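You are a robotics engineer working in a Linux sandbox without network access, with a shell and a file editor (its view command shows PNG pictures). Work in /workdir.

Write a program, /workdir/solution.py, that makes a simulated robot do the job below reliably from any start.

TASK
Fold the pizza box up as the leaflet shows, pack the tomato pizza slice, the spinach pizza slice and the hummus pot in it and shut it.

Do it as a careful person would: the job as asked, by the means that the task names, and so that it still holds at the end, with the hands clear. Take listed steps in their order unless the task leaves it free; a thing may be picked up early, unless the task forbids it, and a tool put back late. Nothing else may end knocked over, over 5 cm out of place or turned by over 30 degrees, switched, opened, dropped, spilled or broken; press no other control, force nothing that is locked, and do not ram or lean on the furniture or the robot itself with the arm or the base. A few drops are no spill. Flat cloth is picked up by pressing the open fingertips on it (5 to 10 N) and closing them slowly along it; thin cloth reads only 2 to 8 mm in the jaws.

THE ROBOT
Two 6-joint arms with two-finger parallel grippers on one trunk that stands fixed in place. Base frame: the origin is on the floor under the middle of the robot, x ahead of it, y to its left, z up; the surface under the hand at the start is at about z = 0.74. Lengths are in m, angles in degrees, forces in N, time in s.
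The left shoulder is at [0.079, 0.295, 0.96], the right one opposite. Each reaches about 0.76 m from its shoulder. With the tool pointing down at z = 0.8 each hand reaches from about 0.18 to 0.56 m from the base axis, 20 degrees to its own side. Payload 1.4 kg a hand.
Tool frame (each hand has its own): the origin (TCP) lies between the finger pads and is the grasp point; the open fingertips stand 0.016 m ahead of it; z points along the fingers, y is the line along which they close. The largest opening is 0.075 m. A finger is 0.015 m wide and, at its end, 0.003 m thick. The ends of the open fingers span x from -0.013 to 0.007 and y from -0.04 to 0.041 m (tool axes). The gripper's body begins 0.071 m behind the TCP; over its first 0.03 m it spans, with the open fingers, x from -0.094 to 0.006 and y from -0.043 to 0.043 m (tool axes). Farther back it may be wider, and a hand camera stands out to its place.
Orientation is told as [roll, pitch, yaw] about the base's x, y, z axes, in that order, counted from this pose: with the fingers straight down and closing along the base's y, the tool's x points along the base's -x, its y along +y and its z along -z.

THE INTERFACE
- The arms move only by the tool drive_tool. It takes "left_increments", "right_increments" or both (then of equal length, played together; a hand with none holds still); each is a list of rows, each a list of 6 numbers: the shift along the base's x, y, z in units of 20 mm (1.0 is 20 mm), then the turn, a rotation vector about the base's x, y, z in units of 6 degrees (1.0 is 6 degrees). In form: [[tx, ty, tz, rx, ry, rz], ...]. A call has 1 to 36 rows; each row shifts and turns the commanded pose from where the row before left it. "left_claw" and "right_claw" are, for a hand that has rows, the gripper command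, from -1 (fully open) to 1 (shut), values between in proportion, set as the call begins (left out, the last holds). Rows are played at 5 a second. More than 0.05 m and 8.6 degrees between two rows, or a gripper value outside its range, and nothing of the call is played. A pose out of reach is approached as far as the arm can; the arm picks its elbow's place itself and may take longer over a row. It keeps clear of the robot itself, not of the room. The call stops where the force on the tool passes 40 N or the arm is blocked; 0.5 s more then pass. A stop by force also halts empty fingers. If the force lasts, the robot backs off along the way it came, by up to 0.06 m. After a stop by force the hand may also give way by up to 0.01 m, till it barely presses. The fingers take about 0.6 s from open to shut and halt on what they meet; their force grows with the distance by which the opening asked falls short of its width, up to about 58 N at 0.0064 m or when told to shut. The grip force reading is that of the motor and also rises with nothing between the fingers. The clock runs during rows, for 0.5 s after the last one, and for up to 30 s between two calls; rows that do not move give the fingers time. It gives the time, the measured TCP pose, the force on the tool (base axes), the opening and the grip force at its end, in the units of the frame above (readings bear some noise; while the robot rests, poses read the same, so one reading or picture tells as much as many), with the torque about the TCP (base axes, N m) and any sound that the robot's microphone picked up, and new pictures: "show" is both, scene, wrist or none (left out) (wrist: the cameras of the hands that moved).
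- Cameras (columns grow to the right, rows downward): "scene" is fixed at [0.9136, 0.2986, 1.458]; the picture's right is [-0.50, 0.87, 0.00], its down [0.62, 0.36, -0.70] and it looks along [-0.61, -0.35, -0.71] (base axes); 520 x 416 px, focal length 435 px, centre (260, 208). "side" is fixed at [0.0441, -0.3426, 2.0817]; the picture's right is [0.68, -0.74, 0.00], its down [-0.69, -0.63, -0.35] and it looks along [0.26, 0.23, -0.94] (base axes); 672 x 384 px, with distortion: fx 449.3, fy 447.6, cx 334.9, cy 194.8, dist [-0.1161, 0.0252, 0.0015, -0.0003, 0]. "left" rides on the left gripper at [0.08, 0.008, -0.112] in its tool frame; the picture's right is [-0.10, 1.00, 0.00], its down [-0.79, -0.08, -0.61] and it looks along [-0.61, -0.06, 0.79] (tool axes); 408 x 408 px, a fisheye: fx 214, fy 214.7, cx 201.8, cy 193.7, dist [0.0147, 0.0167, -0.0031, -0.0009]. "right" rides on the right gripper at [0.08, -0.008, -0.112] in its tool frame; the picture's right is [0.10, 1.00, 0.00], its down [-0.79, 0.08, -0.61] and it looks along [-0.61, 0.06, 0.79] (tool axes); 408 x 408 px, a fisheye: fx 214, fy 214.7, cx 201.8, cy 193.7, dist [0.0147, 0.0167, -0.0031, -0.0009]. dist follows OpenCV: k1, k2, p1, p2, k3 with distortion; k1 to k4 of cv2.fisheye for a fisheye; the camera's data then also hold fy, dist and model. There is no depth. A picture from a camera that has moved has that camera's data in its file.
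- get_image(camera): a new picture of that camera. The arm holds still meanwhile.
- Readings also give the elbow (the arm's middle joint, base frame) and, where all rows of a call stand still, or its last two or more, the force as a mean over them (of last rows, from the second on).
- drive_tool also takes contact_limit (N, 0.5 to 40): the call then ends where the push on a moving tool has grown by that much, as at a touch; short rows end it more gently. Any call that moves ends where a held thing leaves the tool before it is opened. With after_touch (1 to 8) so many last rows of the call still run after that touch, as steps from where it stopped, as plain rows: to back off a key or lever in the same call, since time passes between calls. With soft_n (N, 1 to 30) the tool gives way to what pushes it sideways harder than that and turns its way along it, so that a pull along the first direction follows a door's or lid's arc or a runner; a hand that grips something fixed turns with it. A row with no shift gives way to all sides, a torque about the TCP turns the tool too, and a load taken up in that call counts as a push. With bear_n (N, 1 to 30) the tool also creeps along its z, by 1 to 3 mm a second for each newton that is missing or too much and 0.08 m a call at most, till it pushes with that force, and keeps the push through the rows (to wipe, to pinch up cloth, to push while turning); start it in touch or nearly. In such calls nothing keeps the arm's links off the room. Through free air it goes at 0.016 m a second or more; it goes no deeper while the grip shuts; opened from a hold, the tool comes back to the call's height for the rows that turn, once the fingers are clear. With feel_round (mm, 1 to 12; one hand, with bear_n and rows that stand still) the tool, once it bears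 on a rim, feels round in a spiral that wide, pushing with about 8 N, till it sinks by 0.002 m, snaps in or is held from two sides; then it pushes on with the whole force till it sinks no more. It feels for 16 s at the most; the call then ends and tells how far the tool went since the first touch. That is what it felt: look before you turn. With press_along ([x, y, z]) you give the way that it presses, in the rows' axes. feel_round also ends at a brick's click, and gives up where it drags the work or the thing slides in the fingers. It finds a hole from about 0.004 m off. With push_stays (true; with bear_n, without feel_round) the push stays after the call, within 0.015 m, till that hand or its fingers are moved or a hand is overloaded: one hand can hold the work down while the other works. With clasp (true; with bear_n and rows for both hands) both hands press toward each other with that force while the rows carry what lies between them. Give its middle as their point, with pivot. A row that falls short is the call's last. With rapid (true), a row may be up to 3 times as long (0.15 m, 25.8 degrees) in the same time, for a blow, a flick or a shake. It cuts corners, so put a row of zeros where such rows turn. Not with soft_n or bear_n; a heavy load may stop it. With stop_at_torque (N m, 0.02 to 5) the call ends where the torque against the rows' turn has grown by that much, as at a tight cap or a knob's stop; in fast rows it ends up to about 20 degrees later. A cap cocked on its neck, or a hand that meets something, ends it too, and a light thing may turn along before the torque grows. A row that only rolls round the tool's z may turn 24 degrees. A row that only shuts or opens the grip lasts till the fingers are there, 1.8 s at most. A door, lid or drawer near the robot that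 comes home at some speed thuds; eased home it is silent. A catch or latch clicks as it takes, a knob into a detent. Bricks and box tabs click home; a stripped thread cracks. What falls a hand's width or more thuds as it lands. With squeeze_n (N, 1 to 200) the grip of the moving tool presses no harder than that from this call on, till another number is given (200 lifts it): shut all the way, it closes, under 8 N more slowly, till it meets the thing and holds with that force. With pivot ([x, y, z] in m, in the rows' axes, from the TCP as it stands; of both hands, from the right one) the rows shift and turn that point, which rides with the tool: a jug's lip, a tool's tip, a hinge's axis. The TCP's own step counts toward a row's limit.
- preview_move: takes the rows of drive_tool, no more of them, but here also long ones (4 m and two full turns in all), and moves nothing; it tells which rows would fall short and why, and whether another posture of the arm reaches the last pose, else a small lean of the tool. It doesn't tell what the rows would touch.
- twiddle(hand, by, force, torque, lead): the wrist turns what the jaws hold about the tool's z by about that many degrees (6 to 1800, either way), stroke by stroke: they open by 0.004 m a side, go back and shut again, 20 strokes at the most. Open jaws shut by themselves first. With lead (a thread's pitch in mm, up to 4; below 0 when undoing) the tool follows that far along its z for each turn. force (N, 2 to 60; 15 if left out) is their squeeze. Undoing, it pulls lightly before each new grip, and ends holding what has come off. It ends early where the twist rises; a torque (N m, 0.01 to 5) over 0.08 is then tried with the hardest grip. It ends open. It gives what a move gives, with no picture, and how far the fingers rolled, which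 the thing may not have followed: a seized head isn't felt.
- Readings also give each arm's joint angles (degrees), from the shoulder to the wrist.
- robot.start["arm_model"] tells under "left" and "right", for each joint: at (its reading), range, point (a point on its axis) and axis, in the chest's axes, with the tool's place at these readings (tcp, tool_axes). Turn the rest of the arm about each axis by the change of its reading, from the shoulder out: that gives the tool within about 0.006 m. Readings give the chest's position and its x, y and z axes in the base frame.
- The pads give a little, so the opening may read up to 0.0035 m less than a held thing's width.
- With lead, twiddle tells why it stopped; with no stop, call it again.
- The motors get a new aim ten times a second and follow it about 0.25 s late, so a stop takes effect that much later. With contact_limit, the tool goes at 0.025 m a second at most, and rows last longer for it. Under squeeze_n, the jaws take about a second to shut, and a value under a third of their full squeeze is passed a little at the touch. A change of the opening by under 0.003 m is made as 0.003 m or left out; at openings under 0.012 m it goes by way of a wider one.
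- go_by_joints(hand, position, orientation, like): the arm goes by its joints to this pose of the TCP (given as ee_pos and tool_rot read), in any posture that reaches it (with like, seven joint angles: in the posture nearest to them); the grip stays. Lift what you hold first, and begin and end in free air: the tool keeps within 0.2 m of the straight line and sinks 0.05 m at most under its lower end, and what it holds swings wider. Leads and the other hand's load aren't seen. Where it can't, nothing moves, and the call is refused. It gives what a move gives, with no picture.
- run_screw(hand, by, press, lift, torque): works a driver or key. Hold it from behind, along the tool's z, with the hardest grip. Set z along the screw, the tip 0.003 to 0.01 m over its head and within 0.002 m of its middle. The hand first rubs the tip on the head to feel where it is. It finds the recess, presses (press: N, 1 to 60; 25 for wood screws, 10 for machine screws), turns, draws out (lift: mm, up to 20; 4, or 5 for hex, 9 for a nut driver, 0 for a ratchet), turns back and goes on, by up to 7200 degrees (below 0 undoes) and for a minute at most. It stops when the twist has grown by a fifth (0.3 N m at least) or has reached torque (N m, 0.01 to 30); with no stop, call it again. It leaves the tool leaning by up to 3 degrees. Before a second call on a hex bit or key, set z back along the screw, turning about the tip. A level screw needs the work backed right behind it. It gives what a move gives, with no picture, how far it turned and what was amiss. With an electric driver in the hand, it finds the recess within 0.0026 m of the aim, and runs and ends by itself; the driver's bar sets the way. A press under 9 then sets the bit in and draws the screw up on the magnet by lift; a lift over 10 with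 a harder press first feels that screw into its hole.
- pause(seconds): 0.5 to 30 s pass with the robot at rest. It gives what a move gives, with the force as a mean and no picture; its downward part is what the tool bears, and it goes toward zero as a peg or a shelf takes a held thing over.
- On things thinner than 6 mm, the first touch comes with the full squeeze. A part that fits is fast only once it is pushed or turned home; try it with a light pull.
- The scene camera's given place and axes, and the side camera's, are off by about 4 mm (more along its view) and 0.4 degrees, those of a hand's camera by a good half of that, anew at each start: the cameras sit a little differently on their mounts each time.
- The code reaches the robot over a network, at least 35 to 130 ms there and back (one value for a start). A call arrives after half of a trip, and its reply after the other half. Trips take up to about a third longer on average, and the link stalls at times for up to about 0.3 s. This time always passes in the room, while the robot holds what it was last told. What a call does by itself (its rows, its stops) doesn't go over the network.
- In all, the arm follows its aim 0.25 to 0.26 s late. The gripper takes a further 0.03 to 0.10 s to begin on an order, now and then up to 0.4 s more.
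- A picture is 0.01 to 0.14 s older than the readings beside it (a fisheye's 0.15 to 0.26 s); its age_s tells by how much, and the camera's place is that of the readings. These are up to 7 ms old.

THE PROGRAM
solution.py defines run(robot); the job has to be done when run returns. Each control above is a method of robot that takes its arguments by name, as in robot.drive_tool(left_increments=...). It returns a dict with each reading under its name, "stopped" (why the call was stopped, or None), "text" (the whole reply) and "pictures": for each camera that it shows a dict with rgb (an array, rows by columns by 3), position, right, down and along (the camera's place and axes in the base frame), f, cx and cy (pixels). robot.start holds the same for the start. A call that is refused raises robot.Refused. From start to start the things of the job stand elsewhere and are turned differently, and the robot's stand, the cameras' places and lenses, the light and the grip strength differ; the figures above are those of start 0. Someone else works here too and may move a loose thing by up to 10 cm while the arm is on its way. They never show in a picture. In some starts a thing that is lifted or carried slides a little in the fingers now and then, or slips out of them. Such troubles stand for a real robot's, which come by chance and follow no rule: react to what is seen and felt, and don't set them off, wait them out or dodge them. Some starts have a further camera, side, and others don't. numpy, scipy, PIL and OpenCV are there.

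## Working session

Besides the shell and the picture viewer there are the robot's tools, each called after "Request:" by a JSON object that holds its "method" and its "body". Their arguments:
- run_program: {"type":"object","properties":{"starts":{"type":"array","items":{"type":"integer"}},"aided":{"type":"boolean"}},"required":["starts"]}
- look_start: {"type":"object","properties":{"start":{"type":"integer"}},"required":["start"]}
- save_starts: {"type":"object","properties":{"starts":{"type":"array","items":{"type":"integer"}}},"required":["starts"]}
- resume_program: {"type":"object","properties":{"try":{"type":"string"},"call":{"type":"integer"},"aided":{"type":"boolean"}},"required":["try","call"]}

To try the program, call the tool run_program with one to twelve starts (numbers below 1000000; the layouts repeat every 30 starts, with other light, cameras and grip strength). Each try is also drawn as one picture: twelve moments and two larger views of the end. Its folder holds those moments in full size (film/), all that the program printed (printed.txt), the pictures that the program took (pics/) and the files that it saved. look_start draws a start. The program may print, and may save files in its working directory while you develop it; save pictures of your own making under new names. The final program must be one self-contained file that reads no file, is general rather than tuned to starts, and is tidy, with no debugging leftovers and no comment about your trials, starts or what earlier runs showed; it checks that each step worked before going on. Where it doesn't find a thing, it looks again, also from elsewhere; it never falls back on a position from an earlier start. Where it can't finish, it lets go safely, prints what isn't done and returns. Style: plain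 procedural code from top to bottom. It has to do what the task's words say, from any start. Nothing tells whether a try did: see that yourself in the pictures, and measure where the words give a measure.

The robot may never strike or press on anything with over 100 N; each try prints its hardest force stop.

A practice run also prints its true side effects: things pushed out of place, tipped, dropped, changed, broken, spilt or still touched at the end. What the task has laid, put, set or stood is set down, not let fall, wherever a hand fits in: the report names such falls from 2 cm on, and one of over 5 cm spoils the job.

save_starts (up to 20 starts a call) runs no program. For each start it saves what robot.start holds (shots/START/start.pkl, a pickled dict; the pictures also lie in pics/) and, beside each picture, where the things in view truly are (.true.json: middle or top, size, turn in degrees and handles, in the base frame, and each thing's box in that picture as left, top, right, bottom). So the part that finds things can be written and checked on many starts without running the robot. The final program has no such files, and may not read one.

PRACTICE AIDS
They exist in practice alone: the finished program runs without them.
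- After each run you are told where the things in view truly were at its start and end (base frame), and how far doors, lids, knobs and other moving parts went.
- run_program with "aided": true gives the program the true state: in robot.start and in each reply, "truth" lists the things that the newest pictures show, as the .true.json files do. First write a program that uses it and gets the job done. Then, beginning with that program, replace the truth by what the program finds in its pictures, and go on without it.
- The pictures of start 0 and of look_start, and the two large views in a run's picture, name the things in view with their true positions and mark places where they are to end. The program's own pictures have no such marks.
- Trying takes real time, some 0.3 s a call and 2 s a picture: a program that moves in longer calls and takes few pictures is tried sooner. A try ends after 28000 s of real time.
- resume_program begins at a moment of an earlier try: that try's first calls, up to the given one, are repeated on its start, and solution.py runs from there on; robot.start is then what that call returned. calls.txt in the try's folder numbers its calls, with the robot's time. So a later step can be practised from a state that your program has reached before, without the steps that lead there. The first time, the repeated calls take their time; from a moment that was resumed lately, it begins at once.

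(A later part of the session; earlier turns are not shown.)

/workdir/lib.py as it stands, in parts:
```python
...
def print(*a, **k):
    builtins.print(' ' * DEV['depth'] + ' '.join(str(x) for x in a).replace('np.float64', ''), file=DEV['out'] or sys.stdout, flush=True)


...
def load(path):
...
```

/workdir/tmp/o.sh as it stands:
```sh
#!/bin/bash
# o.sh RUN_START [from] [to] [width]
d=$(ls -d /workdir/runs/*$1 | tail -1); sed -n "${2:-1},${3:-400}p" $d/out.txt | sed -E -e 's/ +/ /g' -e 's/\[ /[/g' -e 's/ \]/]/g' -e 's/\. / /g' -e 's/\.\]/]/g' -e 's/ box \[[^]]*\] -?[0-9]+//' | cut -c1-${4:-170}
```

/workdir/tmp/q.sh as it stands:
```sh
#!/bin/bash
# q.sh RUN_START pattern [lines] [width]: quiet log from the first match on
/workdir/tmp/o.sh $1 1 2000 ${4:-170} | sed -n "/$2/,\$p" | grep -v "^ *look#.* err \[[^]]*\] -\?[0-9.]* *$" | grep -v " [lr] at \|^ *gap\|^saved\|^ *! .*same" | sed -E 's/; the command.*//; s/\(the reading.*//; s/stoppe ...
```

```bash
cd /workdir && cat src/g_pack.py
```

```text
from f_fold import *


# ---------------------------------------------------------------- packing the food

PAD = (0, 0, 7)                                        # mm: the point between the pads that takes the middle of a piece
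HOME = mm(380, 130, 740)                               # where the left hand picks things up most easily
PLACES = {TOMATO: (-21, -38), SPINACH: (-26, 29), POT: (55, 16)}
NOTHING = cKDTree([[0, 0, 0]])
BAYS = {TOMATO: ((-90, -77), (42, -4)), SPINACH: ((-90, -12), (31, 69)), POT: ((25, -18), (90, 69))}


def width(name):
    return FOOD_SIZE[name][0] * 1000


def foot(name, T, spin=0.0):
    """The frame under the middle of a piece; x runs along a slice."""
    return T @ pose([0, 0, -FOOD_SIZE[name][2]], turn([0, 0, 90 + spin]))


def foot_like(name, frame):
    """The frame under a piece as it was last seen, turned as nearly like this one as its shape allows."""
    spin = heading(frame) - heading(foot(name, world["food"][name]))
    return foot(name, world["food"][name], spin if name == POT else 180 * np.round(spin / 180))


def holding(frame, tilt, z=0.0):
    return spot((0, 0, 10 + z), facing(tilt=tilt), PAD, frame)


def leeway(hand, T, jaws, things, elbow=BENT):
    """How much room a pose leaves: mm from other things, the table and the trunk, and degrees in the joints, also a little higher."""
    points, body = apply(T, hand_points(jaws)), hand_points(jaws)[:, 2] < -0.04
    room = min(clearance(things, points) - 4, 1000 * (points[body, 2].min() - TABLE) - 8, trunk_gap(points))
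    for height in (0, 60):
        room = room if room < 0 else min(room, joint_room(hand, raised(T, height), elbow) - 3)
    return room


def choose_grip(name, T, things):
    """The best way to take a piece that lies so, and to set it into the box: its leeway, frame and tilt."""
    place = world["box"] @ pose(mm(*PLACES[name], 2.6)) if world["angles"]["back"] > 20 else pose(HOME)
    tilts = [tilt for tilt in ((23, 27, 31) if name == POT else range(0, 36, 7))
             if leeway("left", holding(place, tilt), 0, NOTHING, STRETCHED) > 0]
    frames = [foot(name, T, spin) for spin in range(0, 360, 15 if name == POT else 180)]
    if in_box(T):
        frames, things = [foot_like(name, world["box"])], NOTHING
    grips = [(leeway("left", holding(frame, tilt), width(name) + 18, things), frame, tilt) for frame in frames for tilt in tilts]
    return max(grips, key=lambda grip: grip[0] if grip[0] < 0 else 20 + min(grip[0], 14) - abs(grip[2] - 10) / 5, default=(-90, T, 0))


def seek(name):
    """Look for a piece of food from one place after another, till several views agree on it."""
    views = []
    world["food"].pop(name, None)
    for x, y, tilt, yaw in LOOKOUTS:
        approach("left", over_table(x, y, 0.98, tilt, yaw), jaws=WIDEST, squeeze_n=200)
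        views.append(take_view("left"))
        if find_food(name, views + [take_view(camera) for camera in world["cameras"]]) > 1:
            break
    if name not in world["food"]:
        raise NotDone(f"the {name} was not found")
    for view in views:
        carve(view)


def see_food(name, hand, reach=0.13):
    """Find a piece anew from where the hand is, and the hand's height with it. Gives whether it lies where it was thought to."""
    before, view = world["food"][name], take_view(hand)
    if not any(find_food(name, [view], before, r) for r in sorted({reach, 0.13})):
        seek(name)
        return False
    rise = rise_of(view, name, world["food"][name])
    print(f"rise {rise:.1f}")
    if abs(rise) > 3:
        correct(hand, raised(true_pose(hand), -rise), true_joints(hand))
        view["pose"] = raised(view["pose"], -rise)
        find_food(name, [view], world["food"][name], 0.032)
    carve(view)
    now = world["food"][name]
    return np.linalg.norm((now - before)[:2, 3]) < 0.02 and (name == POT or abs(now[:3, 0] @ before[:3, 0]) > cosd(15))


def touch_down(hand, T, press):
    """Lower the tool from close above till it bears lightly. Gives by how many mm it stays above the pose."""
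    move(hand, T, step=0.005, push=(0, 0, 0))
    high = (true_pose(hand) - T)[2, 3] * 1000
    for _ in range(4):
        follow(hand, [raised(T, high - z) for z in (1, 2, 2, 2)], (0, 0, -press))
        before, high = high, (true_pose(hand) - T)[2, 3] * 1000
        if before - high < 3:
            break
    print(f"touch {high:.1f} after {_ + 1}")
    return high


def way_in(name, things):
    """The first stretch of the shortest clear way over the table to where a piece can be picked up, or None."""
    T = world["food"][name]
    steps = np.array(list(product(range(-30, 7), range(-12, 25), [0])))
    shifts, start = steps * 0.0125, np.abs(steps).sum(1).argmin()
    places = T[:3, 3] + shifts
    room = things.query(food_rim(name, T)[::2] + shifts[:, None], distance_upper_bound=0.03)[0].min(1) * 1000
    free = (room > min(4, room[start] - 1)) & (places[:, 0] > min(world["near edge"] + 0.05, T[0, 3] - 0.001))
    toll = np.where(free, 4 - 3 * ramp(room, 3, 20), 1e6)
    links = cKDTree(shifts).sparse_distance_matrix(cKDTree(shifts), 0.029).multiply(toll)
    costs, previous = dijkstra(links, indices=start, return_predecessors=True)
    ends = (costs < 2) & (costs > 0) & (steps % 2 == 0).all(1) & (np.linalg.norm(places - world["left"]["points"][1], axis=1) < 0.68)
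    for k in sorted(np.where(ends)[0], key=lambda k: costs[k]):
        if choose_grip(name, pose(shifts[k]) @ T, things)[0] > 5:
            most = 0.08 if name == POT else 0.055
            while np.linalg.norm(shifts[previous[k]]) > 0.8 * most:
                k = previous[k]
            return shifts[k] * min(1, most / np.linalg.norm(shifts[k]))
    return None


def touching(name, along, axes, z=0):
    """The pose with the shut fingertips over a piece, a little way (mm) from its middle."""
    lowest = (7 * (axes[2, 0] < -0.1), -3 * np.clip(3 * axes[2, 1], -1, 1), 16)
    return spot(along + (0, 0, z), axes, lowest, pose(world["food"][name][:3, 3]))


def choose_touch(name, way, things):
    """The hand, the place on a piece and the tool's axes with which to draw it along this way."""
    T, best, chosen = world["food"][name], -np.inf, None
    places = [-5 * unit(way)] if name == POT else [along * T[:3, 1] for along in (0, 22, -22, 41, -41)]
    for hand, along, tilt, swing, spin in product(HANDS, places, (10, 18, 26, 31, 36, 41, 50, 58, 66), (0, 20, -20), (0, 45, -45, 90, -90)):
        bearing = np.degrees(np.arctan2(*(T[:2, 3] - world[hand]["points"][0, :2])[::-1]))
        axes = turn([0, 0, bearing + swing]) @ facing(tilt=tilt) @ turn([0, 0, spin])
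        ease = -np.linalg.norm(along) / 12 - tilt / 20 - abs(swing) / 20 - abs(spin) / 45 - 3 * (hand == "right")
        ease -= 12 * (name != POT) * ramp(tilt, 34, 48) + 25 * (tilt > 45 and abs(spin) < 90)     # tilted so, the pads no longer touch
        rating = ease + 12
        for share in (0, 0.5, 1):
            if rating > best:
                room = leeway(hand, pose(share * way) @ touching(name, along, axes), 0, things, STRETCHED - 6 * share)
                rating = min(rating, ease + room / 2 - 30 * (room < 0))
        if rating > best:
            best, chosen = rating, (hand, along, axes)
    print(f"touch rating {best:.1f} {chosen[:2]} z {chosen[2][:, 2].round(2).tolist()} x {chosen[2][:, 0].round(2).tolist()}")
    return chosen


def draw_in(name):
    """Slide a piece, under the lightly pressing fingertips, toward where it can be picked up."""
    things, follows, press = obstacles(name), 0.94, 4
    way = way_in(name, things)
    way = (0.02 * unit((HOME - world["food"][name][:3, 3]) * [1, 1, 0]) if way is None else way) / follows
    hand, along, axes = choose_touch(name, way, things)
    park(OTHER[hand])
    approach(hand, touching(name, along, axes, 60), 105 if hand == "left" else 200, jaws=0, squeeze_n=200)
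    if see_food(name, hand):
        move(hand, touching(name, along, axes, 14))
        settle(hand, touching(name, along, axes, 14), 3)
        if -9 < touch_down(hand, touching(name, along, axes), press) < 12:
            T = true_pose(hand)
            path = between(T, pose(way) @ T, 0.003)
            for k in range(0, len(path), 4):
                if (T - true_pose(hand))[2, 3] < 0.005:
                    follow(hand, path[k:k + 4], 0.5 * press * unit(way) @ world["box"][:3, :3] - [0, 0, press], fade=1, rest=0)
                    print(f"  tip {(true_pose(hand) - T)[:3, 3] * 1000} J3 {read_joints(hand)[2]:.0f}")
                    DEV['peek'] and peek(hand, 'drag')
            world["food"][name] = pose((true_pose(hand) - T)[:3, 3] * [follows, follows, 0]) @ world["food"][name]
        print(f"dragged {way * 1000} tip {apply(true_pose(hand), mm(7, 0, 16)) * 1000} true {DEV['things'].get(name, {}).get('centre')}")
        let_up(hand, 80)
        see_food(name, hand)
    park("right")


def pick(name, frame, tilt):
    """Take a piece by its sides. Gives its pose in the frame under the fingers, or None."""
    jaws = width(name) + (12 if in_box(frame) else 18)
    approach("left", holding(frame, tilt, 60), jaws=jaws, squeeze_n=200)
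    if in_box(frame):
        look("left")
    for z, reach in ((32, 0.024 if in_box(frame) else 0.13), (27, 0.024)):
        if not see_food(name, "left", reach):
            return None
        frame = foot_like(name, frame)
        move("left", holding(frame, tilt, z), step=0.01)
        settle("left", holding(frame, tilt, z), 1.5)
    for astray in (0.0035 if name == POT else 0.008, 0.007 if name == POT else 0.014):
        high = touch_down("left", holding(frame, tilt), 1.5)
        if high > 9:
            break
        correct("left", raised(true_pose("left"), -high), true_joints("left"))
        find_food(name, [take_view("left")], world["food"][name], 0.024)
        frame = foot_like(name, frame)
        off = (frame[:3, 3] - apply(true_pose("left"), mm(*PAD))) @ frame[:3, :3]
        peek("left", f"high {high:.1f} off {off[:2] * 1000}")
        if abs(off[0]) < astray and abs(off[1]) < astray + 0.003:
            if shut_on(name):
                return pose([off[0], 0, 0]) @ inverse(frame) @ world["food"][name]
            break
        move("left", raised(true_pose("left"), 9), holding(frame, tilt, 9), step=0.006)
        settle("left", holding(frame, tilt, 9))
    stay("left", 3, jaws=jaws, squeeze_n=200)
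    move("left", lifted(true_pose("left"), 65))
    if high > 9 and not in_box(frame):
        draw_in(name)
    return None


def holds(name):
    return -12 < opening("left") - width(name) < 3


def shut_on(name):
    for _ in range(3):
        if opening("left") > width(name) + 1:
            stay("left", 6, jaws=0, squeeze_n=5 if name == POT else 3.5)
    peek("left", "shut")
    return holds(name)


def free_floor():
    """The corners (mm) of the part of the floor that the lid's wings and flap leave free."""
    far, near = (85 - 40 * sind(max(0, world["angles"][name] - 91)) for name in WINGS)
    return np.array([0.5 - near, -77]), np.array([far + 1, 69])


def place_for(name):
    """Where in the box a piece goes: its usual place, or a little farther from what is packed already."""
    outline = apply(inverse(foot(name, pose())), food_rim(name, pose()))[:, :2] * 1000
    outline = np.vstack([outline, [(x, side * (width(name) / 2 + 8)) for x in (-8, 8) for side in (-1, 1)]])
    shifts = np.stack(np.meshgrid(*[np.arange(-6.0, 7)] * 2), -1).reshape(-1, 2)
    points = (shifts + PLACES[name])[:, None] + outline
    others = np.vstack([[1, 1, 0]] + [food_rim(other, T) for other, T in world["packed"].items()])[:, :2] * 1000
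    low, high = free_floor()
    room = np.min([cKDTree(others).query(points)[0], (points - low).min(2), (high - points).min(2)], 0).min(1)
    return shifts[np.argmax(np.minimum(room, 6) - 0.15 * np.linalg.norm(shifts, axis=1))] + PLACES[name]


def lower(T):
    """Lower the left hand in stages till it, or what it holds, bears. Gives by how many mm it stays above the pose."""
    for z in (22, 7):
        move("left", raised(T, z), step=0.008)
        if (true_pose("left") - T)[2, 3] * 1000 > z + 7:
            return (true_pose("left") - T)[2, 3] * 1000
        settle("left", raised(T, z), 1.2)
    return touch_down("left", T, 1.5)


def set_down(name, T, most=11):
    """Lower the held piece and let go, unless it comes to rest too many mm too high. Gives by how many it did."""
    high = lower(T)
    peek("left", f"set {high:.1f}")
    if high < most:
        stay("left", 4, jaws=width(name) + 7, squeeze_n=200)
    move("left", raised(true_pose("left"), 65 - high), step=0.012)
    return high


def carry(name, goal):
    """Take the held piece to a pose, no higher than the things on the way require."""
    things, load = obstacles(name), np.vstack([hand_points(60), RING * 0.055 + mm(*TIP), RING * 0.03 + mm(*TIP)])
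    for height in (66, 100, 130):
        ends = lifted(true_pose("left"), height), lifted(goal, height)
        if clearance(things, np.vstack([apply(T, load) for T in between(*ends, 0.015, 10)])) > 9:
            break
    move("left", *ends, goal, step=0.015)


def put(name, tilt, seat):
    """Lay the held piece in the box; if it then lies too far along, take it as before and set it right. Gives whether it lies there."""
    def under():
        return world["box"] @ pose(mm(*place, 2.6) - [seat[0, 3], 0, 0])

    place = place_for(name)
    carry(name, holding(under(), tilt, 62))
    views = look("left")
    frame = true_pose("left") @ inverse(holding(pose(), tilt))
    T, score = search_food(views[:1], name, frame @ seat, 0.024, 0)
    print("in hand", (inverse(frame) @ T)[:2, 3] * 1000, round(score, 2), "was", round(seat[0, 3] * 1000, 1), "to", place)
    if score > 0.45 and abs((inverse(frame) @ T)[1, 3]) < 0.005:
        seat[0, 3] = (inverse(frame) @ T)[0, 3]
    for tries_left in range(4, -1, -1):
        if not holds(name):
            return False
        high = set_down(name, holding(under(), tilt))
        if high >= 11:
            seat[0, 3] += np.sign(place[0]) * (0.007 if high > 28 else -0.005)
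            continue
        world["food"][name] = under() @ seat
        review()
        astray = world["packed"].get(name, pose())[:2, 3] * 1000 - place
        if name not in world["packed"] or lies_well(name) or abs(astray[0]) < 2 or abs(astray[1]) > 8 or not tries_left:
            return True
        approach("left", holding(under(), tilt, 62), jaws=width(name) + 10, squeeze_n=200)
        look("left")
        world["food"][name] = world["box"] @ world["packed"].pop(name)
        if lower(holding(under(), tilt)) < max(7, high + 4):
            shut_on(name)
        move("left", raised(true_pose("left"), 22), step=0.008)
        seat[0, 3] += astray[0] / 1000
    return False


def take(name):
    """Bring a piece within reach and pick it up. Gives the hand's tilt and the piece's pose under the fingers, or None."""
    picks = 0
    for _ in range(12):
        rating, frame, tilt = choose_grip(name, world["food"][name], obstacles(name))
        print("grip", round(rating, 1), frame[:2, 3] * 1000, round(heading(frame)), tilt)
        picks = (picks + 1) * (rating > 0 and picks < 3)
        if not picks and in_box(world["food"][name]):
            break
        seat = pick(name, frame, tilt) if picks else draw_in(name)
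        if seat is not None:
            return tilt, seat
    return None


def lay_aside(name, tilt, seat, needed):
    """Lay the held piece on the table, clear of all things and of the room that is needed."""
    def rating(frame):
        rim = food_rim(name, frame @ seat)[::2]
        room = min(clearance(things, rim), clearance(needed, rim), 1000 * (rim[:, 0].min() - world["near edge"]) + 10, 20)
        if room > 5:
            room = min(room, 8 + leeway("left", holding(frame, tilt), width(name) + 18, things))
        return room - 30 * np.linalg.norm(frame[:3, 3] - HOME)

    things = obstacles(name)
    places = product(world["near edge"] + np.arange(0.02, 0.32, 0.015), np.arange(0.05, 0.4, 0.02), range(-90, 91, 30))
    frame = max((pose([x, y, TABLE], turn([0, 0, spin])) for x, y, spin in places), key=rating)
    print("aside", frame[:2, 3] * 1000, round(heading(frame)), round(rating(frame), 1))
    carry(name, holding(frame, tilt, 40))
    set_down(name, holding(frame, tilt), np.inf)
    world["food"][name] = frame @ seat
    see_food(name, "left")


def make_room(stage, cost):
    """Lay aside the food that keeps the box from a much better place for a stage. Gives whether there was any."""
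    box, least = choose_station(stage, cKDTree(other_things()))
    needed = room_needed(stage, box)
    names = [name for name, T in world["food"].items() if least < cost - 40 and clearance(needed, food_rim(name, T)) < 10]
    for name in names:
        park("right")
        held = take(name)
        if held:
            lay_aside(name, *held, needed)
    return bool(names)


def fetch(name):
    """Pick a piece up and lay it in the box, or else back on the table. Gives whether it lies in the box."""
    held = take(name)
    try:
        return bool(held) and put(name, *held)
    finally:
        if held and holds(name):
            lay_aside(name, *held, room_needed("pack", world["box"]))


def review():
    """See how the pieces lie in the box."""
    approach("left", spot((-10, 0, 110), facing(tilt=12)), jaws=WIDEST, squeeze_n=200)
    views = look("left")
    for name in PLACES:
        T = world["box"] @ world["packed"].pop(name) if name in world["packed"] else world["food"].get(name)
        if T is not None and in_box(T):
            world["food"].pop(name, None)
            if any(find_food(name, views, T, reach) for reach in (0.024, 0.1)) and in_box(world["food"][name]):
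                world["packed"][name] = inverse(world["box"]) @ world["food"].pop(name)
                print(name[0], world["packed"][name][:2, 3] * 1000, round(heading(world["packed"][name])))


def lies_well(name):
    """Whether a piece is in the box, and leaves room for the pieces to come and for the lid's wings and flap."""
    if name not in world["packed"]:
        return False
    rim = food_rim(name, world["packed"][name])[:, :2] * 1000
    bounds = [free_floor()] + [BAYS[name]] * (len(world["packed"]) < len(PLACES))
    return all((rim > low).all() and (rim < high).all() for low, high in bounds)


def hindrance(name):
    """Nothing for a piece that can be picked up where it lies; the more, the farther off another is, or if it is hemmed in."""
    if name not in world["food"] or choose_grip(name, world["food"][name], obstacles(name))[0] > 0:
        return 0.0
    return np.linalg.norm(world["food"][name][:3, 3] - HOME) + (way_in(name, obstacles(name)) is None)


def unpacked():
    """The pieces that are not in the box, and those in it that are still worth setting right."""
    return [name for name in PLACES if name not in world["packed"] or not lies_well(name) and world["attempts"].count(name) < 3]


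def pack_next():
    """Pack the missing piece that is easiest to get at."""
    place_box("pack")
    park("right")
    name = min(unpacked(), key=lambda name: world["attempts"].count(name) // 2 + hindrance(name))
    world["attempts"].append(name)
    if name in world["packed"]:
        world["food"][name] = world["box"] @ world["packed"].pop(name)
    if name not in world["food"]:
        seek(name)
    if not fetch(name):
        seek(name)
        review()
    return not unpacked()
```

```bash
cd /workdir && tmp/q.sh 120_start59 "> pack_next" 150 210 | head -150
```

```text
> pack_next 
 station pack 0.370 -0.038 6 cost 0, here 4
 > carry_box 
 > fetch hummus pot
 grip 23.3 [372.7 120.8] -90 23
 > pick hummus pot 23
 rise 2.0
 rise -2.8
 touch -0.7 after 1
 touch 0.3 after 1
 grip 26.7 [369.4 123.8] -90 23
 > pick hummus pot 23
 rise 2.6
 rise -0.6
 touch -0.3 after 1
 touch 0.3 after 1
 > put hummus pot 23
 in hand [-4.7 -0.8] 0.78 was 0.1 to [54 16]
 touch 1.1 after 1
 h [54.2 13.3] 90
> pack_next 
 > fetch tomato pizza slice
 grip -0.2 [380.4 239.1] 101 14
 > draw_in tomato pizza slice
 touch rating 8.7 ('left', array([4.2, -21.6, 0])) z [0.17, -0.03, -0.98] x [-0.55, 0.82, -0.12]
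 rise -1.8
 touch -6.4 after 2
 tip [-11.1 -0.3 1.7] J3 125
 tip [-25.5 0.4 2] J3 128
 tip [-26.5 0.1 -0.5] J3 128
 dragged [-26.6 0 0] tip [357.2 219.5 749.3] true [0.358, 0.243, 0.746]
 rise -1.0
 grip 6.4 [354.4 244] 99 7
 > pick tomato pizza slice 7
 rise -5.0
 rise -1.5
 touch 0.5 after 1
 > put tomato pizza slice 7
 in hand [-0.6 -6.3] 0.53 was -3.1 to [-21 -38]
 touch 1.1 after 1
 t [-18.2 -39.6] 89
 h [54.2 13.1] 90
> pack_next 
 > fetch spinach pizza slice
 grip -0.5 [568.3 116.8] -105 28
 > draw_in spinach pizza slice
 touch rating 10.7 ('left', array([-0., -0., 0])) z [0.41, -0.15, -0.9] x [-0.85, 0.3, -0.44]
 rise -4.3
 touch -5.4 after 2
 tip [-11.1 -0.2 2.4] J3 78
 tip [-23.7 0.1 2.3] J3 82
 tip [-35 0.4 2] J3 87
 tip [-46.1 0.3 2] J3 91
 tip [-49.8 0.5 2.4] J3 92
 dragged [-53.2 0 0] tip [517.7 118.6 753] true [0.524, 0.122, 0.746]
 rise 1.7
 grip 9.7 [521.1 119.1] 73 14
 > pick spinach pizza slice 14
 rise -2.0
 rise 0.5
 touch -0.9 after 1
 > put spinach pizza slice 14
 in hand [0.1 0.8] 0.75 was -4.9 to [-28 28]
 touch 0.9 after 1
 t [-17.9 -40.3] 89
 s [-26.6 27.9] 89
 h [53.7 13.1] 90
t [-17 -40 10] 89 | s [-26 29 11] 89 | h [53 14 13] 64
> shut_lid 
 > lower_lid 
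 felt 60.72978883329066
 > tuck 
 lever 29.285704474772455 87.6606572085117 65.86799642138483 93.877582562252
 look#72 left,right,scene,side 0.97err [-2 -4] -0.2 {flap: 84} OFF {lid: 90/95, flap: 70/84}
ALL DONE t [-17 -40 10] 89 | s [-27 29 11] 89 | h [52 13 13] 64
> clear_hands 
end: call 849 t 1588.6 real 1345 s cpu 92 s
```

View /workdir/runs/120_start59/film.png

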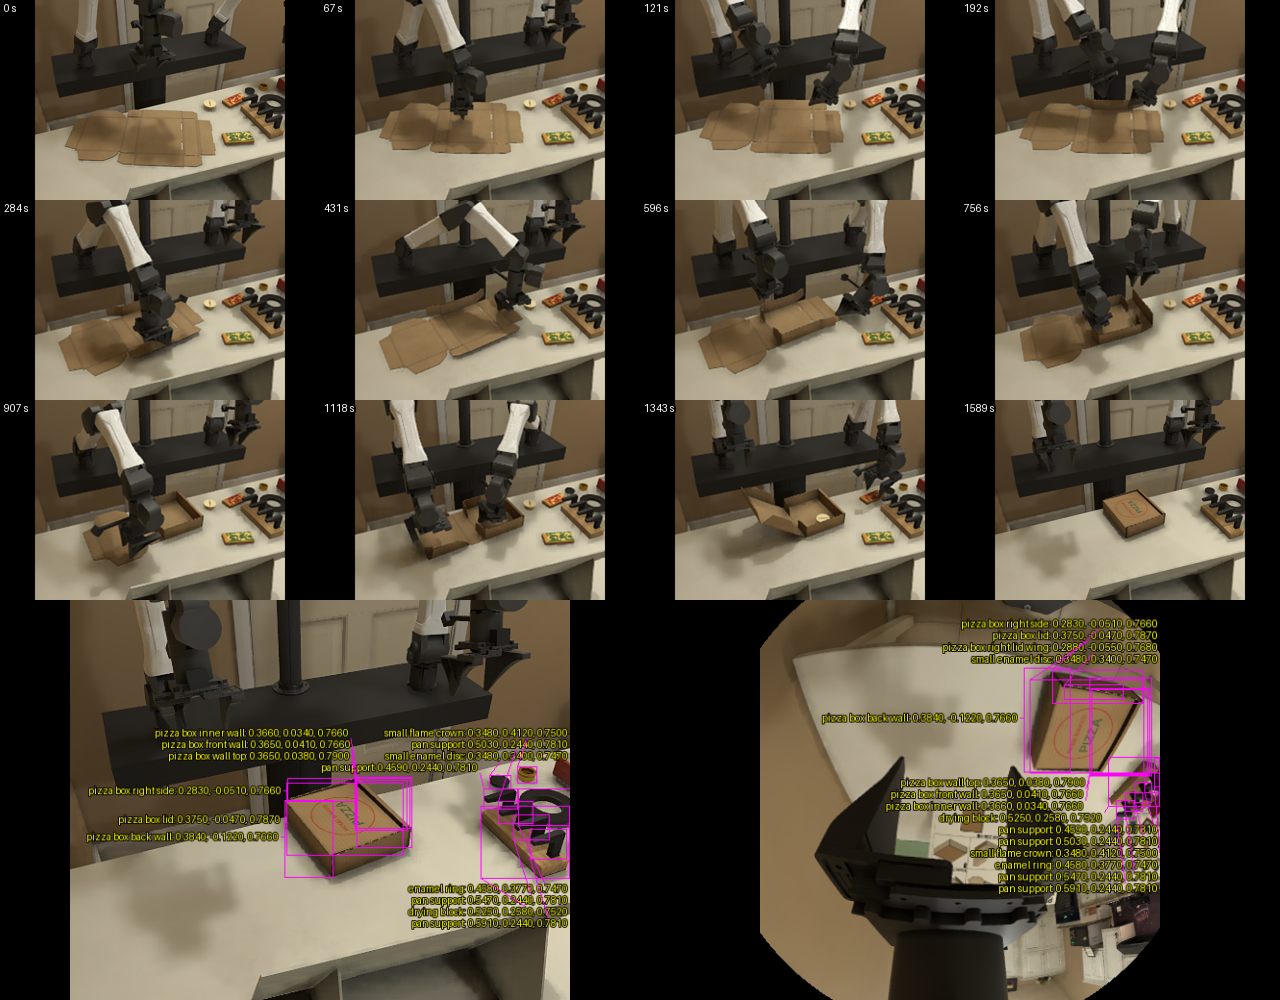

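```bash
cd /workdir && cat src/dev.py | sed -n 1,243p | cut -c1-190 | head -250
```

```text
# ================================================================ development only
import pickle, builtins, time, traceback, functools, copy, sys
np.set_printoptions(suppress=True, linewidth=200, precision=1)
TRUE = {'pizza box right side': 'near side', 'pizza box left side': 'far side', 'pizza box right front ear': 'near front ear',
        'pizza box left front ear': 'far front ear', 'pizza box right back ear': 'near back ear', 'pizza box left back ear': 'far back ear',
        'pizza box front wall': 'front', 'pizza box wall top': 'top', 'pizza box inner wall': 'inner', 'pizza box back wall': 'back',
        'pizza box lid': 'lid', 'pizza box lid flap': 'flap', 'pizza box right lid wing': 'near wing', 'pizza box left lid wing': 'far wing'}
DEV = {'angles': {}, 'things': {}, 'log': [], 'base': 0, 'shown': {}, 'out': None, 'peek': 0, 'depth': 0}


def print(*a, **k):
    builtins.print(' ' * DEV['depth'] + ' '.join(str(x) for x in a).replace('np.float64', ''), file=DEV['out'] or sys.stdout, flush=True)


def abbr(k):
    return ''.join(w[0] for w in k.split()) if ' ' in k else k


def take_truth(reply):
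    for t in reply.get('truth', []):
        if t['name'] in TRUE:
            DEV['angles'][TRUE[t['name']]] = t['now']
        else:
            DEV['things'][t['name']] = t


def true_box():
    b = DEV['things'].get('pizza box')
    return None if b is None else pose([*b['centre'][:2], 0.74], turn([0, 0, b['yaw'] - 180]))


class Spy:
    def __init__(self, robot):
        self.robot, self.start, self.Refused = robot, robot.start, robot.Refused

    def __getattr__(self, name):
        def call(**k):
            before = world.get('reply')
            reply = getattr(self.robot, name)(**k)
            take_truth(reply)
            if name == 'drive_tool':
                for h in HANDS:
                    if h + '_increments' in k:
                        rows = np.array(k[h + '_increments'])
                        gap = pose_error(world[h]['command'], read_pose(before, h))
                        q = np.array(before[h + '_joint angles'])[JOINTS]
                        rec = dict(call=ncall(), hand=h, gap=gap[:3] * 1000, turn=np.degrees(gap[3:]), lead=solve(h, world[h]['command'], q)[0] - q, rows=rows,
                                   went=pose_error(read_pose(reply, h), read_pose(before, h)), stopped=reply.get('stopped'), force=reply[h + '_force'], push=world[h]['push'].copy(),
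                                   line=[f'{f.name}:{f.lineno}' for f in traceback.extract_stack()[-7:-1] if f.name not in ('g', 'play', 'follow')], dt=reply['t'] - before['t'])
                        DEV.setdefault('drive', []).append(rec)
                        if reply.get('stopped'):
                            print('gap', rec['gap'], 'turn', rec['turn'], 'lead', rec['lead'], 'steps', (np.linalg.norm(rows[:, :3], axis=1) * 20).round(0), rec['line'][-2:])
            if reply.get('stopped'):
                print('STOPPED', reply['stopped'][:90])
            for l in reply.get('text', '').split('\n'):
                if 'reach' in l or 'itself' in l or 'clear' in l or l.startswith('heard'):
                    print('NOTE', l[:170])
            return reply
        return call


def ncall():
    return DEV['base'] + DEV['robot']._n - 1


def changes():
    out = {}
    for k, v in DEV['angles'].items():
        if abs(v - DEV['shown'].get(k, 0)) > 1.9:
            DEV['shown'][k] = v
            out[abbr(k)] = round(v)
    return str(out).replace("'", '') if out else ''


def slim(view):
    return {k: copy.copy(v) for k, v in view.items() if k not in ('light', 'free', 'shade', 'brown')}


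def fat(v):
    return dict(v, **make_view(v['picture'], v['pose'], v['centre'], v['covariance'], v.get('table', world.get('near edge', 0))))


def box_error():
    B = true_box()
    if B is None:
        return ''
    E = inverse(B) @ world['box']
    t = DEV['things']['pizza box']
    return f"box {t['centre'][:2]} {(t['yaw']) % 360 - 180:.0f} err {(E[:2, 3] * 1000).round(0)} {heading(E):.1f}" + (f" tilt {t['tilt']}" if t['tilt'] > 1 else '')


_look = look


def look(*cameras, **k):
    before = {h: true_pose(h) for h in HANDS}
    prior = dict(box=world['box'], angles=dict(world['angles']), doubts=dict(world['doubts']), play=dict(world['play']), cameras=dict(world['cameras']))
    DEV['given'] = []
    try:
        views = _look(*cameras, **k)
    except Halted as e:
        print(f"look#{len(DEV['log'])} {','.join(cameras)} {world['share']:.2f} {e}")
        DEV['log'].append(dict(views=DEV['given'][:len(cameras)], given=DEV['given'], prior=prior, box=world['box'], angles=dict(world['angles']), true_box=true_box(),
                               true_angles=dict(DEV['angles']), things=copy.deepcopy(DEV['things']), call=ncall(), kw=k))
        raise
    off = {abbr(n): f"{world['angles'][n]:.0f}/{v:.0f}" for n, v in DEV['angles'].items() if abs(world['angles'][n] - v) > 4 and n not in ('top', 'inner')}
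    bend = DEV['angles'].get('top', 0) + DEV['angles'].get('inner', 0)
    if DEV['angles'] and abs(bend - front_bend()) > 4:
        off['bend'] = f"{front_bend():.0f}/{bend:.0f}"
    corr = ' '.join(str((pose_error(true_pose(h), before[h])[:3] * 1000).round(0)) for h in cameras if h in HANDS)
    seen = changes() if DEV['angles'] else str({abbr(n): round(v) for n, v in world['angles'].items() if abs(v - prior['angles'][n]) > 2 or n in prior['doubts']}).replace("'", '')
    print(f"look#{len(DEV['log'])} {','.join(cameras)} {world['share']:.2f} corr {corr} {box_error()} {seen}", 'OFF ' + str(off).replace("'", '') if off else '')
    DEV['log'].append(dict(views=[slim(v) for v in views], given=DEV['given'], prior=prior, box=world['box'], angles=dict(world['angles']), true_box=true_box(),
                           true_angles=dict(DEV['angles']), things=copy.deepcopy(DEV['things']), call=ncall(), kw=k))
    return views


_choose = choose_station


def choose_station(stage, things):
    B, cost = _choose(stage, things)
    if B is not world['box']:
        print(f"station {stage} {B[0, 3]:.3f} {B[1, 3]:.3f} {heading(B):.0f} cost {cost:.0f}, here {station_cost(stage, world['box'], things, np.inf):.0f}")
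    return B, cost


_take_view = take_view


def take_view(camera, *a, **k):
    view = _take_view(camera, *a, **k)
    DEV.setdefault('given', []).append(slim(view))
    return view


_find_food = find_food


def find_food(name, views, near=None, reach=0.34):
    keep = []
    global search_food
    plain = search_food
    def spy(*a):
        keep.append(plain(*a)); return keep[-1]
    search_food = spy
    try:
        ok = _find_food(name, views) if near is None else _find_food(name, views, near, reach)
    finally:
        search_food = plain
    T, score = keep[-1]
    t = DEV['things'].get(name)
    err = '' if t is None else f"err {((T[:2, 3] - t['centre'][:2]) * 1000).round(0)}" + ('' if name == POT else f" {(heading(T) - t['yaw'] + 180) % 360 - 180:.0f}")
    if not ok or score < 0.65 or near is None or t and name != POT and abs((heading(T) - t['yaw'] + 180) % 360 - 180) > 90:
        print(f"food#{len(DEV.setdefault('food', []))} {name[:6]} {score:.2f} {'' if ok else 'MISSED'} {err}")
    DEV.setdefault('food', []).append(dict(name=name, views=[slim(v) for v in views], near=near, T=T, score=score, true=copy.deepcopy(t), box=world['box']))
    return ok


def food_truth():
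    B = true_box()
    out = []
    for n in FOOD_SIZE:
        t = DEV['things'].get(n)
        if t:
            p = apply(inverse(B), t['centre']) * 1000
            out.append(f"{n[0]} {p.round(0)} {(t['yaw'] - heading(B)) % 180:.0f}" + (f" tilt {t['tilt']}" if t['tilt'] else ''))
    return ' | '.join(out)


def peek(hand, tag='', at=TIP):
    if DEV['peek']:
        world['robot'].get_image(camera='scene' if DEV['peek'] > 1 else hand)
    r = world['reply']
    B = true_box()
    if B is not None and np.linalg.norm(B[:2, 3] - DEV.get('was', B)[:2, 3]) > 0.0025 or B is not None and 'was' not in DEV:
        tag = f"(box {(B[:2, 3] * 1000).round(0)} {heading(B):.0f}) " + tag
        DEV['was'] = B
    print(f"{tag} {hand[0]} at {where(hand, at).round(1)} F {(world[hand]['push'][:3] @ world['box'][:3, :3]).round(1)} w {opening(hand):.1f}/{r[hand + '_grasp_force']:.0f} {changes()}")


def save(name):
    state = {k: v for k, v in world.items() if k != 'robot'}
    pickle.dump(dict(world=state, call=ncall(), angles=DEV['angles'], things=DEV['things']), open(name + '.pkl', 'wb'))
    print('saved', name, 'at call', ncall(), 't', world['reply']['t'])


def load(path):
    import glob
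    robot = world['robot']
    found = [pickle.load(open(p, 'rb')) for p in glob.glob('/workdir/runs/' + path + '.pkl')]
    s = min(found, key=lambda s: sum(np.abs(np.array(s['world']['reply'][h + '_ee_pos']) - robot.start[h + '_ee_pos']).sum() for h in HANDS))
    world.update(s['world'])
    for h in HANDS:
        world[h].setdefault('adrift', False)
    world.setdefault('packed', {})
    world.setdefault('attempts', [])
    world.update(robot=robot, reply=robot.start)
    DEV.update(base=s['call'], angles=s['angles'], things=s['things'], shown=dict(s['angles']))


def traced(f, keep):
    @functools.wraps(f)
    def g(*a, **k):
        args = ' '.join(str(x) for x in a if isinstance(x, (str, int)))
        print('>', f.__name__, args)
        DEV['depth'] += 1
        try:
            result = f(*a, **k)
        except Exception as e:
            print('!', type(e).__name__, e)
            raise
        finally:
            DEV['depth'] -= 1
        if keep:
            n = DEV['count'] = DEV.get('count', 0) + 1
            save(f'{n:02d}_' + (f.__name__ + '_' + args).strip('_').replace(' ', '_'))
        return result
    return g


for _n in 'survey raise_near_side raise_far_side fold_ears fold_front raise_lid_parts stand_back pack_next shut_lid'.split():
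    if _n in globals():
        globals()[_n] = traced(globals()[_n], True)
for _n in 'clear_hands carry_box slide_blank first_lift press_down sweep twist_ear scoop prebend roll seat raise_back fetch lower_lid tuck pick put draw_in lay_aside'.split():
    if _n in globals():
        globals()[_n] = traced(globals()[_n], False)


def dev_run(robot):
    DEV.update(out=open('out.txt', 'w'), robot=robot)
    t0 = time.time()
    take_truth(robot.start)
    start_arms(Spy(robot))
    try:
        script()
    except BaseException:
        print(traceback.format_exc()[-1500:])
    finally:
        print(f'end: call {ncall()} t {world["reply"]["t"]} real {time.time() - t0:.0f} s cpu {time.process_time():.0f} s')
        pickle.dump(DEV['log'], open('log.pkl', 'wb'))
        pickle.dump(DEV.get('food', []), open('food.pkl', 'wb'))
        pickle.dump(DEV.get('drive', []), open('drive.pkl', 'wb'))
```

```bash
cd /workdir && cat > tmp/fz.py <<'EOF'
import pickle,sys,glob
import numpy as np
for d in sorted(glob.glob('runs/'+sys.argv[1])):
    F=pickle.load(open(d+'/food.pkl','rb'))
    L=pickle.load(open(d+'/log.pkl','rb'))
    print(d)
    last={}
    for k,l in enumerate(L):
        for n,t in l['things'].items():
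            if 'slice' in n:
                key=(tuple(t['centre']),tuple(t['size']))
                if last.get(n)!=key: print('  look',k,'call',l['call'],n[:6],t['centre'],t['size'],t['tilt'])
                last[n]=key
    for k,f in enumerate(F):
        t=f['true']
        if t and 'slice' in f['name']: print('  food',k,f['name'][:6],t['centre'],t['size'],t['tilt'], np.round(f['T'][:3,3],3))
EOF
python3 tmp/fz.py 120_start59 | head -70; python3 -c "
import pickle
F=pickle.load(open('/workdir/runs/120_start59/food.pkl','rb'))
print(F[-2]['true'])"
```

```text
runs/120_start59
  look 0 call 10 tomato [0.383, 0.239, 0.748] [0.048, 0.104, 0.016] 0
  look 0 call 10 spinac [0.574, 0.12, 0.748] [0.048, 0.104, 0.016] 0
  look 64 call 723 tomato [0.359, -0.081, 0.807] [0.048, 0.104, 0.016] 1
  look 65 call 733 tomato [0.358, -0.079, 0.75] [0.048, 0.104, 0.016] 0
  look 66 call 761 spinac [0.348, -0.009, 0.806] [0.048, 0.104, 0.016] 0
  look 67 call 769 spinac [0.342, -0.011, 0.751] [0.048, 0.104, 0.016] 0
  look 70 call 800 tomato [0.359, -0.078, 0.75] [0.048, 0.104, 0.016] 0
  look 70 call 800 spinac [0.342, -0.01, 0.751] [0.048, 0.104, 0.016] 0
  look 71 call 816 tomato [0.36, -0.079, 0.75] [0.048, 0.104, 0.016] 0
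  look 71 call 816 spinac [0.343, -0.011, 0.751] [0.048, 0.104, 0.016] 0
  look 72 call 845 tomato [0.362, -0.082, 0.75] [0.048, 0.104, 0.016] 0
  look 72 call 845 spinac [0.344, -0.014, 0.751] [0.048, 0.104, 0.016] 0
  food 0 tomato [0.383, 0.239, 0.748] [0.048, 0.104, 0.016] 0 [0.38  0.239 0.756]
  food 1 spinac [0.574, 0.12, 0.748] [0.048, 0.104, 0.016] 0 [0.568 0.117 0.756]
  food 12 tomato [0.383, 0.239, 0.748] [0.048, 0.104, 0.016] 0 [0.379 0.242 0.756]
  food 13 tomato [0.358, 0.243, 0.747] [0.048, 0.104, 0.016] 0 [0.354 0.244 0.756]
  food 14 tomato [0.358, 0.243, 0.747] [0.048, 0.104, 0.016] 0 [0.351 0.244 0.756]
  food 15 tomato [0.358, 0.243, 0.747] [0.048, 0.104, 0.016] 0 [0.351 0.247 0.756]
  food 16 tomato [0.358, 0.243, 0.747] [0.048, 0.104, 0.016] 0 [0.351 0.247 0.756]
  food 17 tomato [0.358, 0.243, 0.747] [0.048, 0.104, 0.016] 0 [0.352 0.244 0.756]
  food 18 tomato [0.358, -0.079, 0.75] [0.048, 0.104, 0.016] 0 [ 0.354 -0.084  0.759]
  food 20 spinac [0.574, 0.12, 0.748] [0.048, 0.104, 0.016] 0 [0.565 0.121 0.756]
  food 21 spinac [0.574, 0.12, 0.748] [0.048, 0.104, 0.016] 0 [0.568 0.119 0.756]
  food 22 spinac [0.525, 0.122, 0.748] [0.048, 0.104, 0.016] 0 [0.521 0.119 0.756]
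  food 23 spinac [0.525, 0.122, 0.748] [0.048, 0.104, 0.016] 0 [0.517 0.121 0.756]
  food 24 spinac [0.525, 0.122, 0.748] [0.048, 0.104, 0.016] 0 [0.518 0.122 0.756]
  food 25 spinac [0.525, 0.122, 0.748] [0.048, 0.104, 0.016] 0 [0.516 0.118 0.756]
  food 26 tomato [0.358, -0.079, 0.75] [0.048, 0.104, 0.016] 0 [ 0.354 -0.086  0.759]
  food 27 spinac [0.342, -0.011, 0.751] [0.048, 0.104, 0.016] 0 [ 0.338 -0.019  0.759]
{'name': 'spinach pizza slice', 'centre': [0.342, -0.011, 0.751], 'size': [0.048, 0.104, 0.016], 'yaw': 95.0, 'tilt': 0, 'foot_top_z': [0.743, 0.759]}
```

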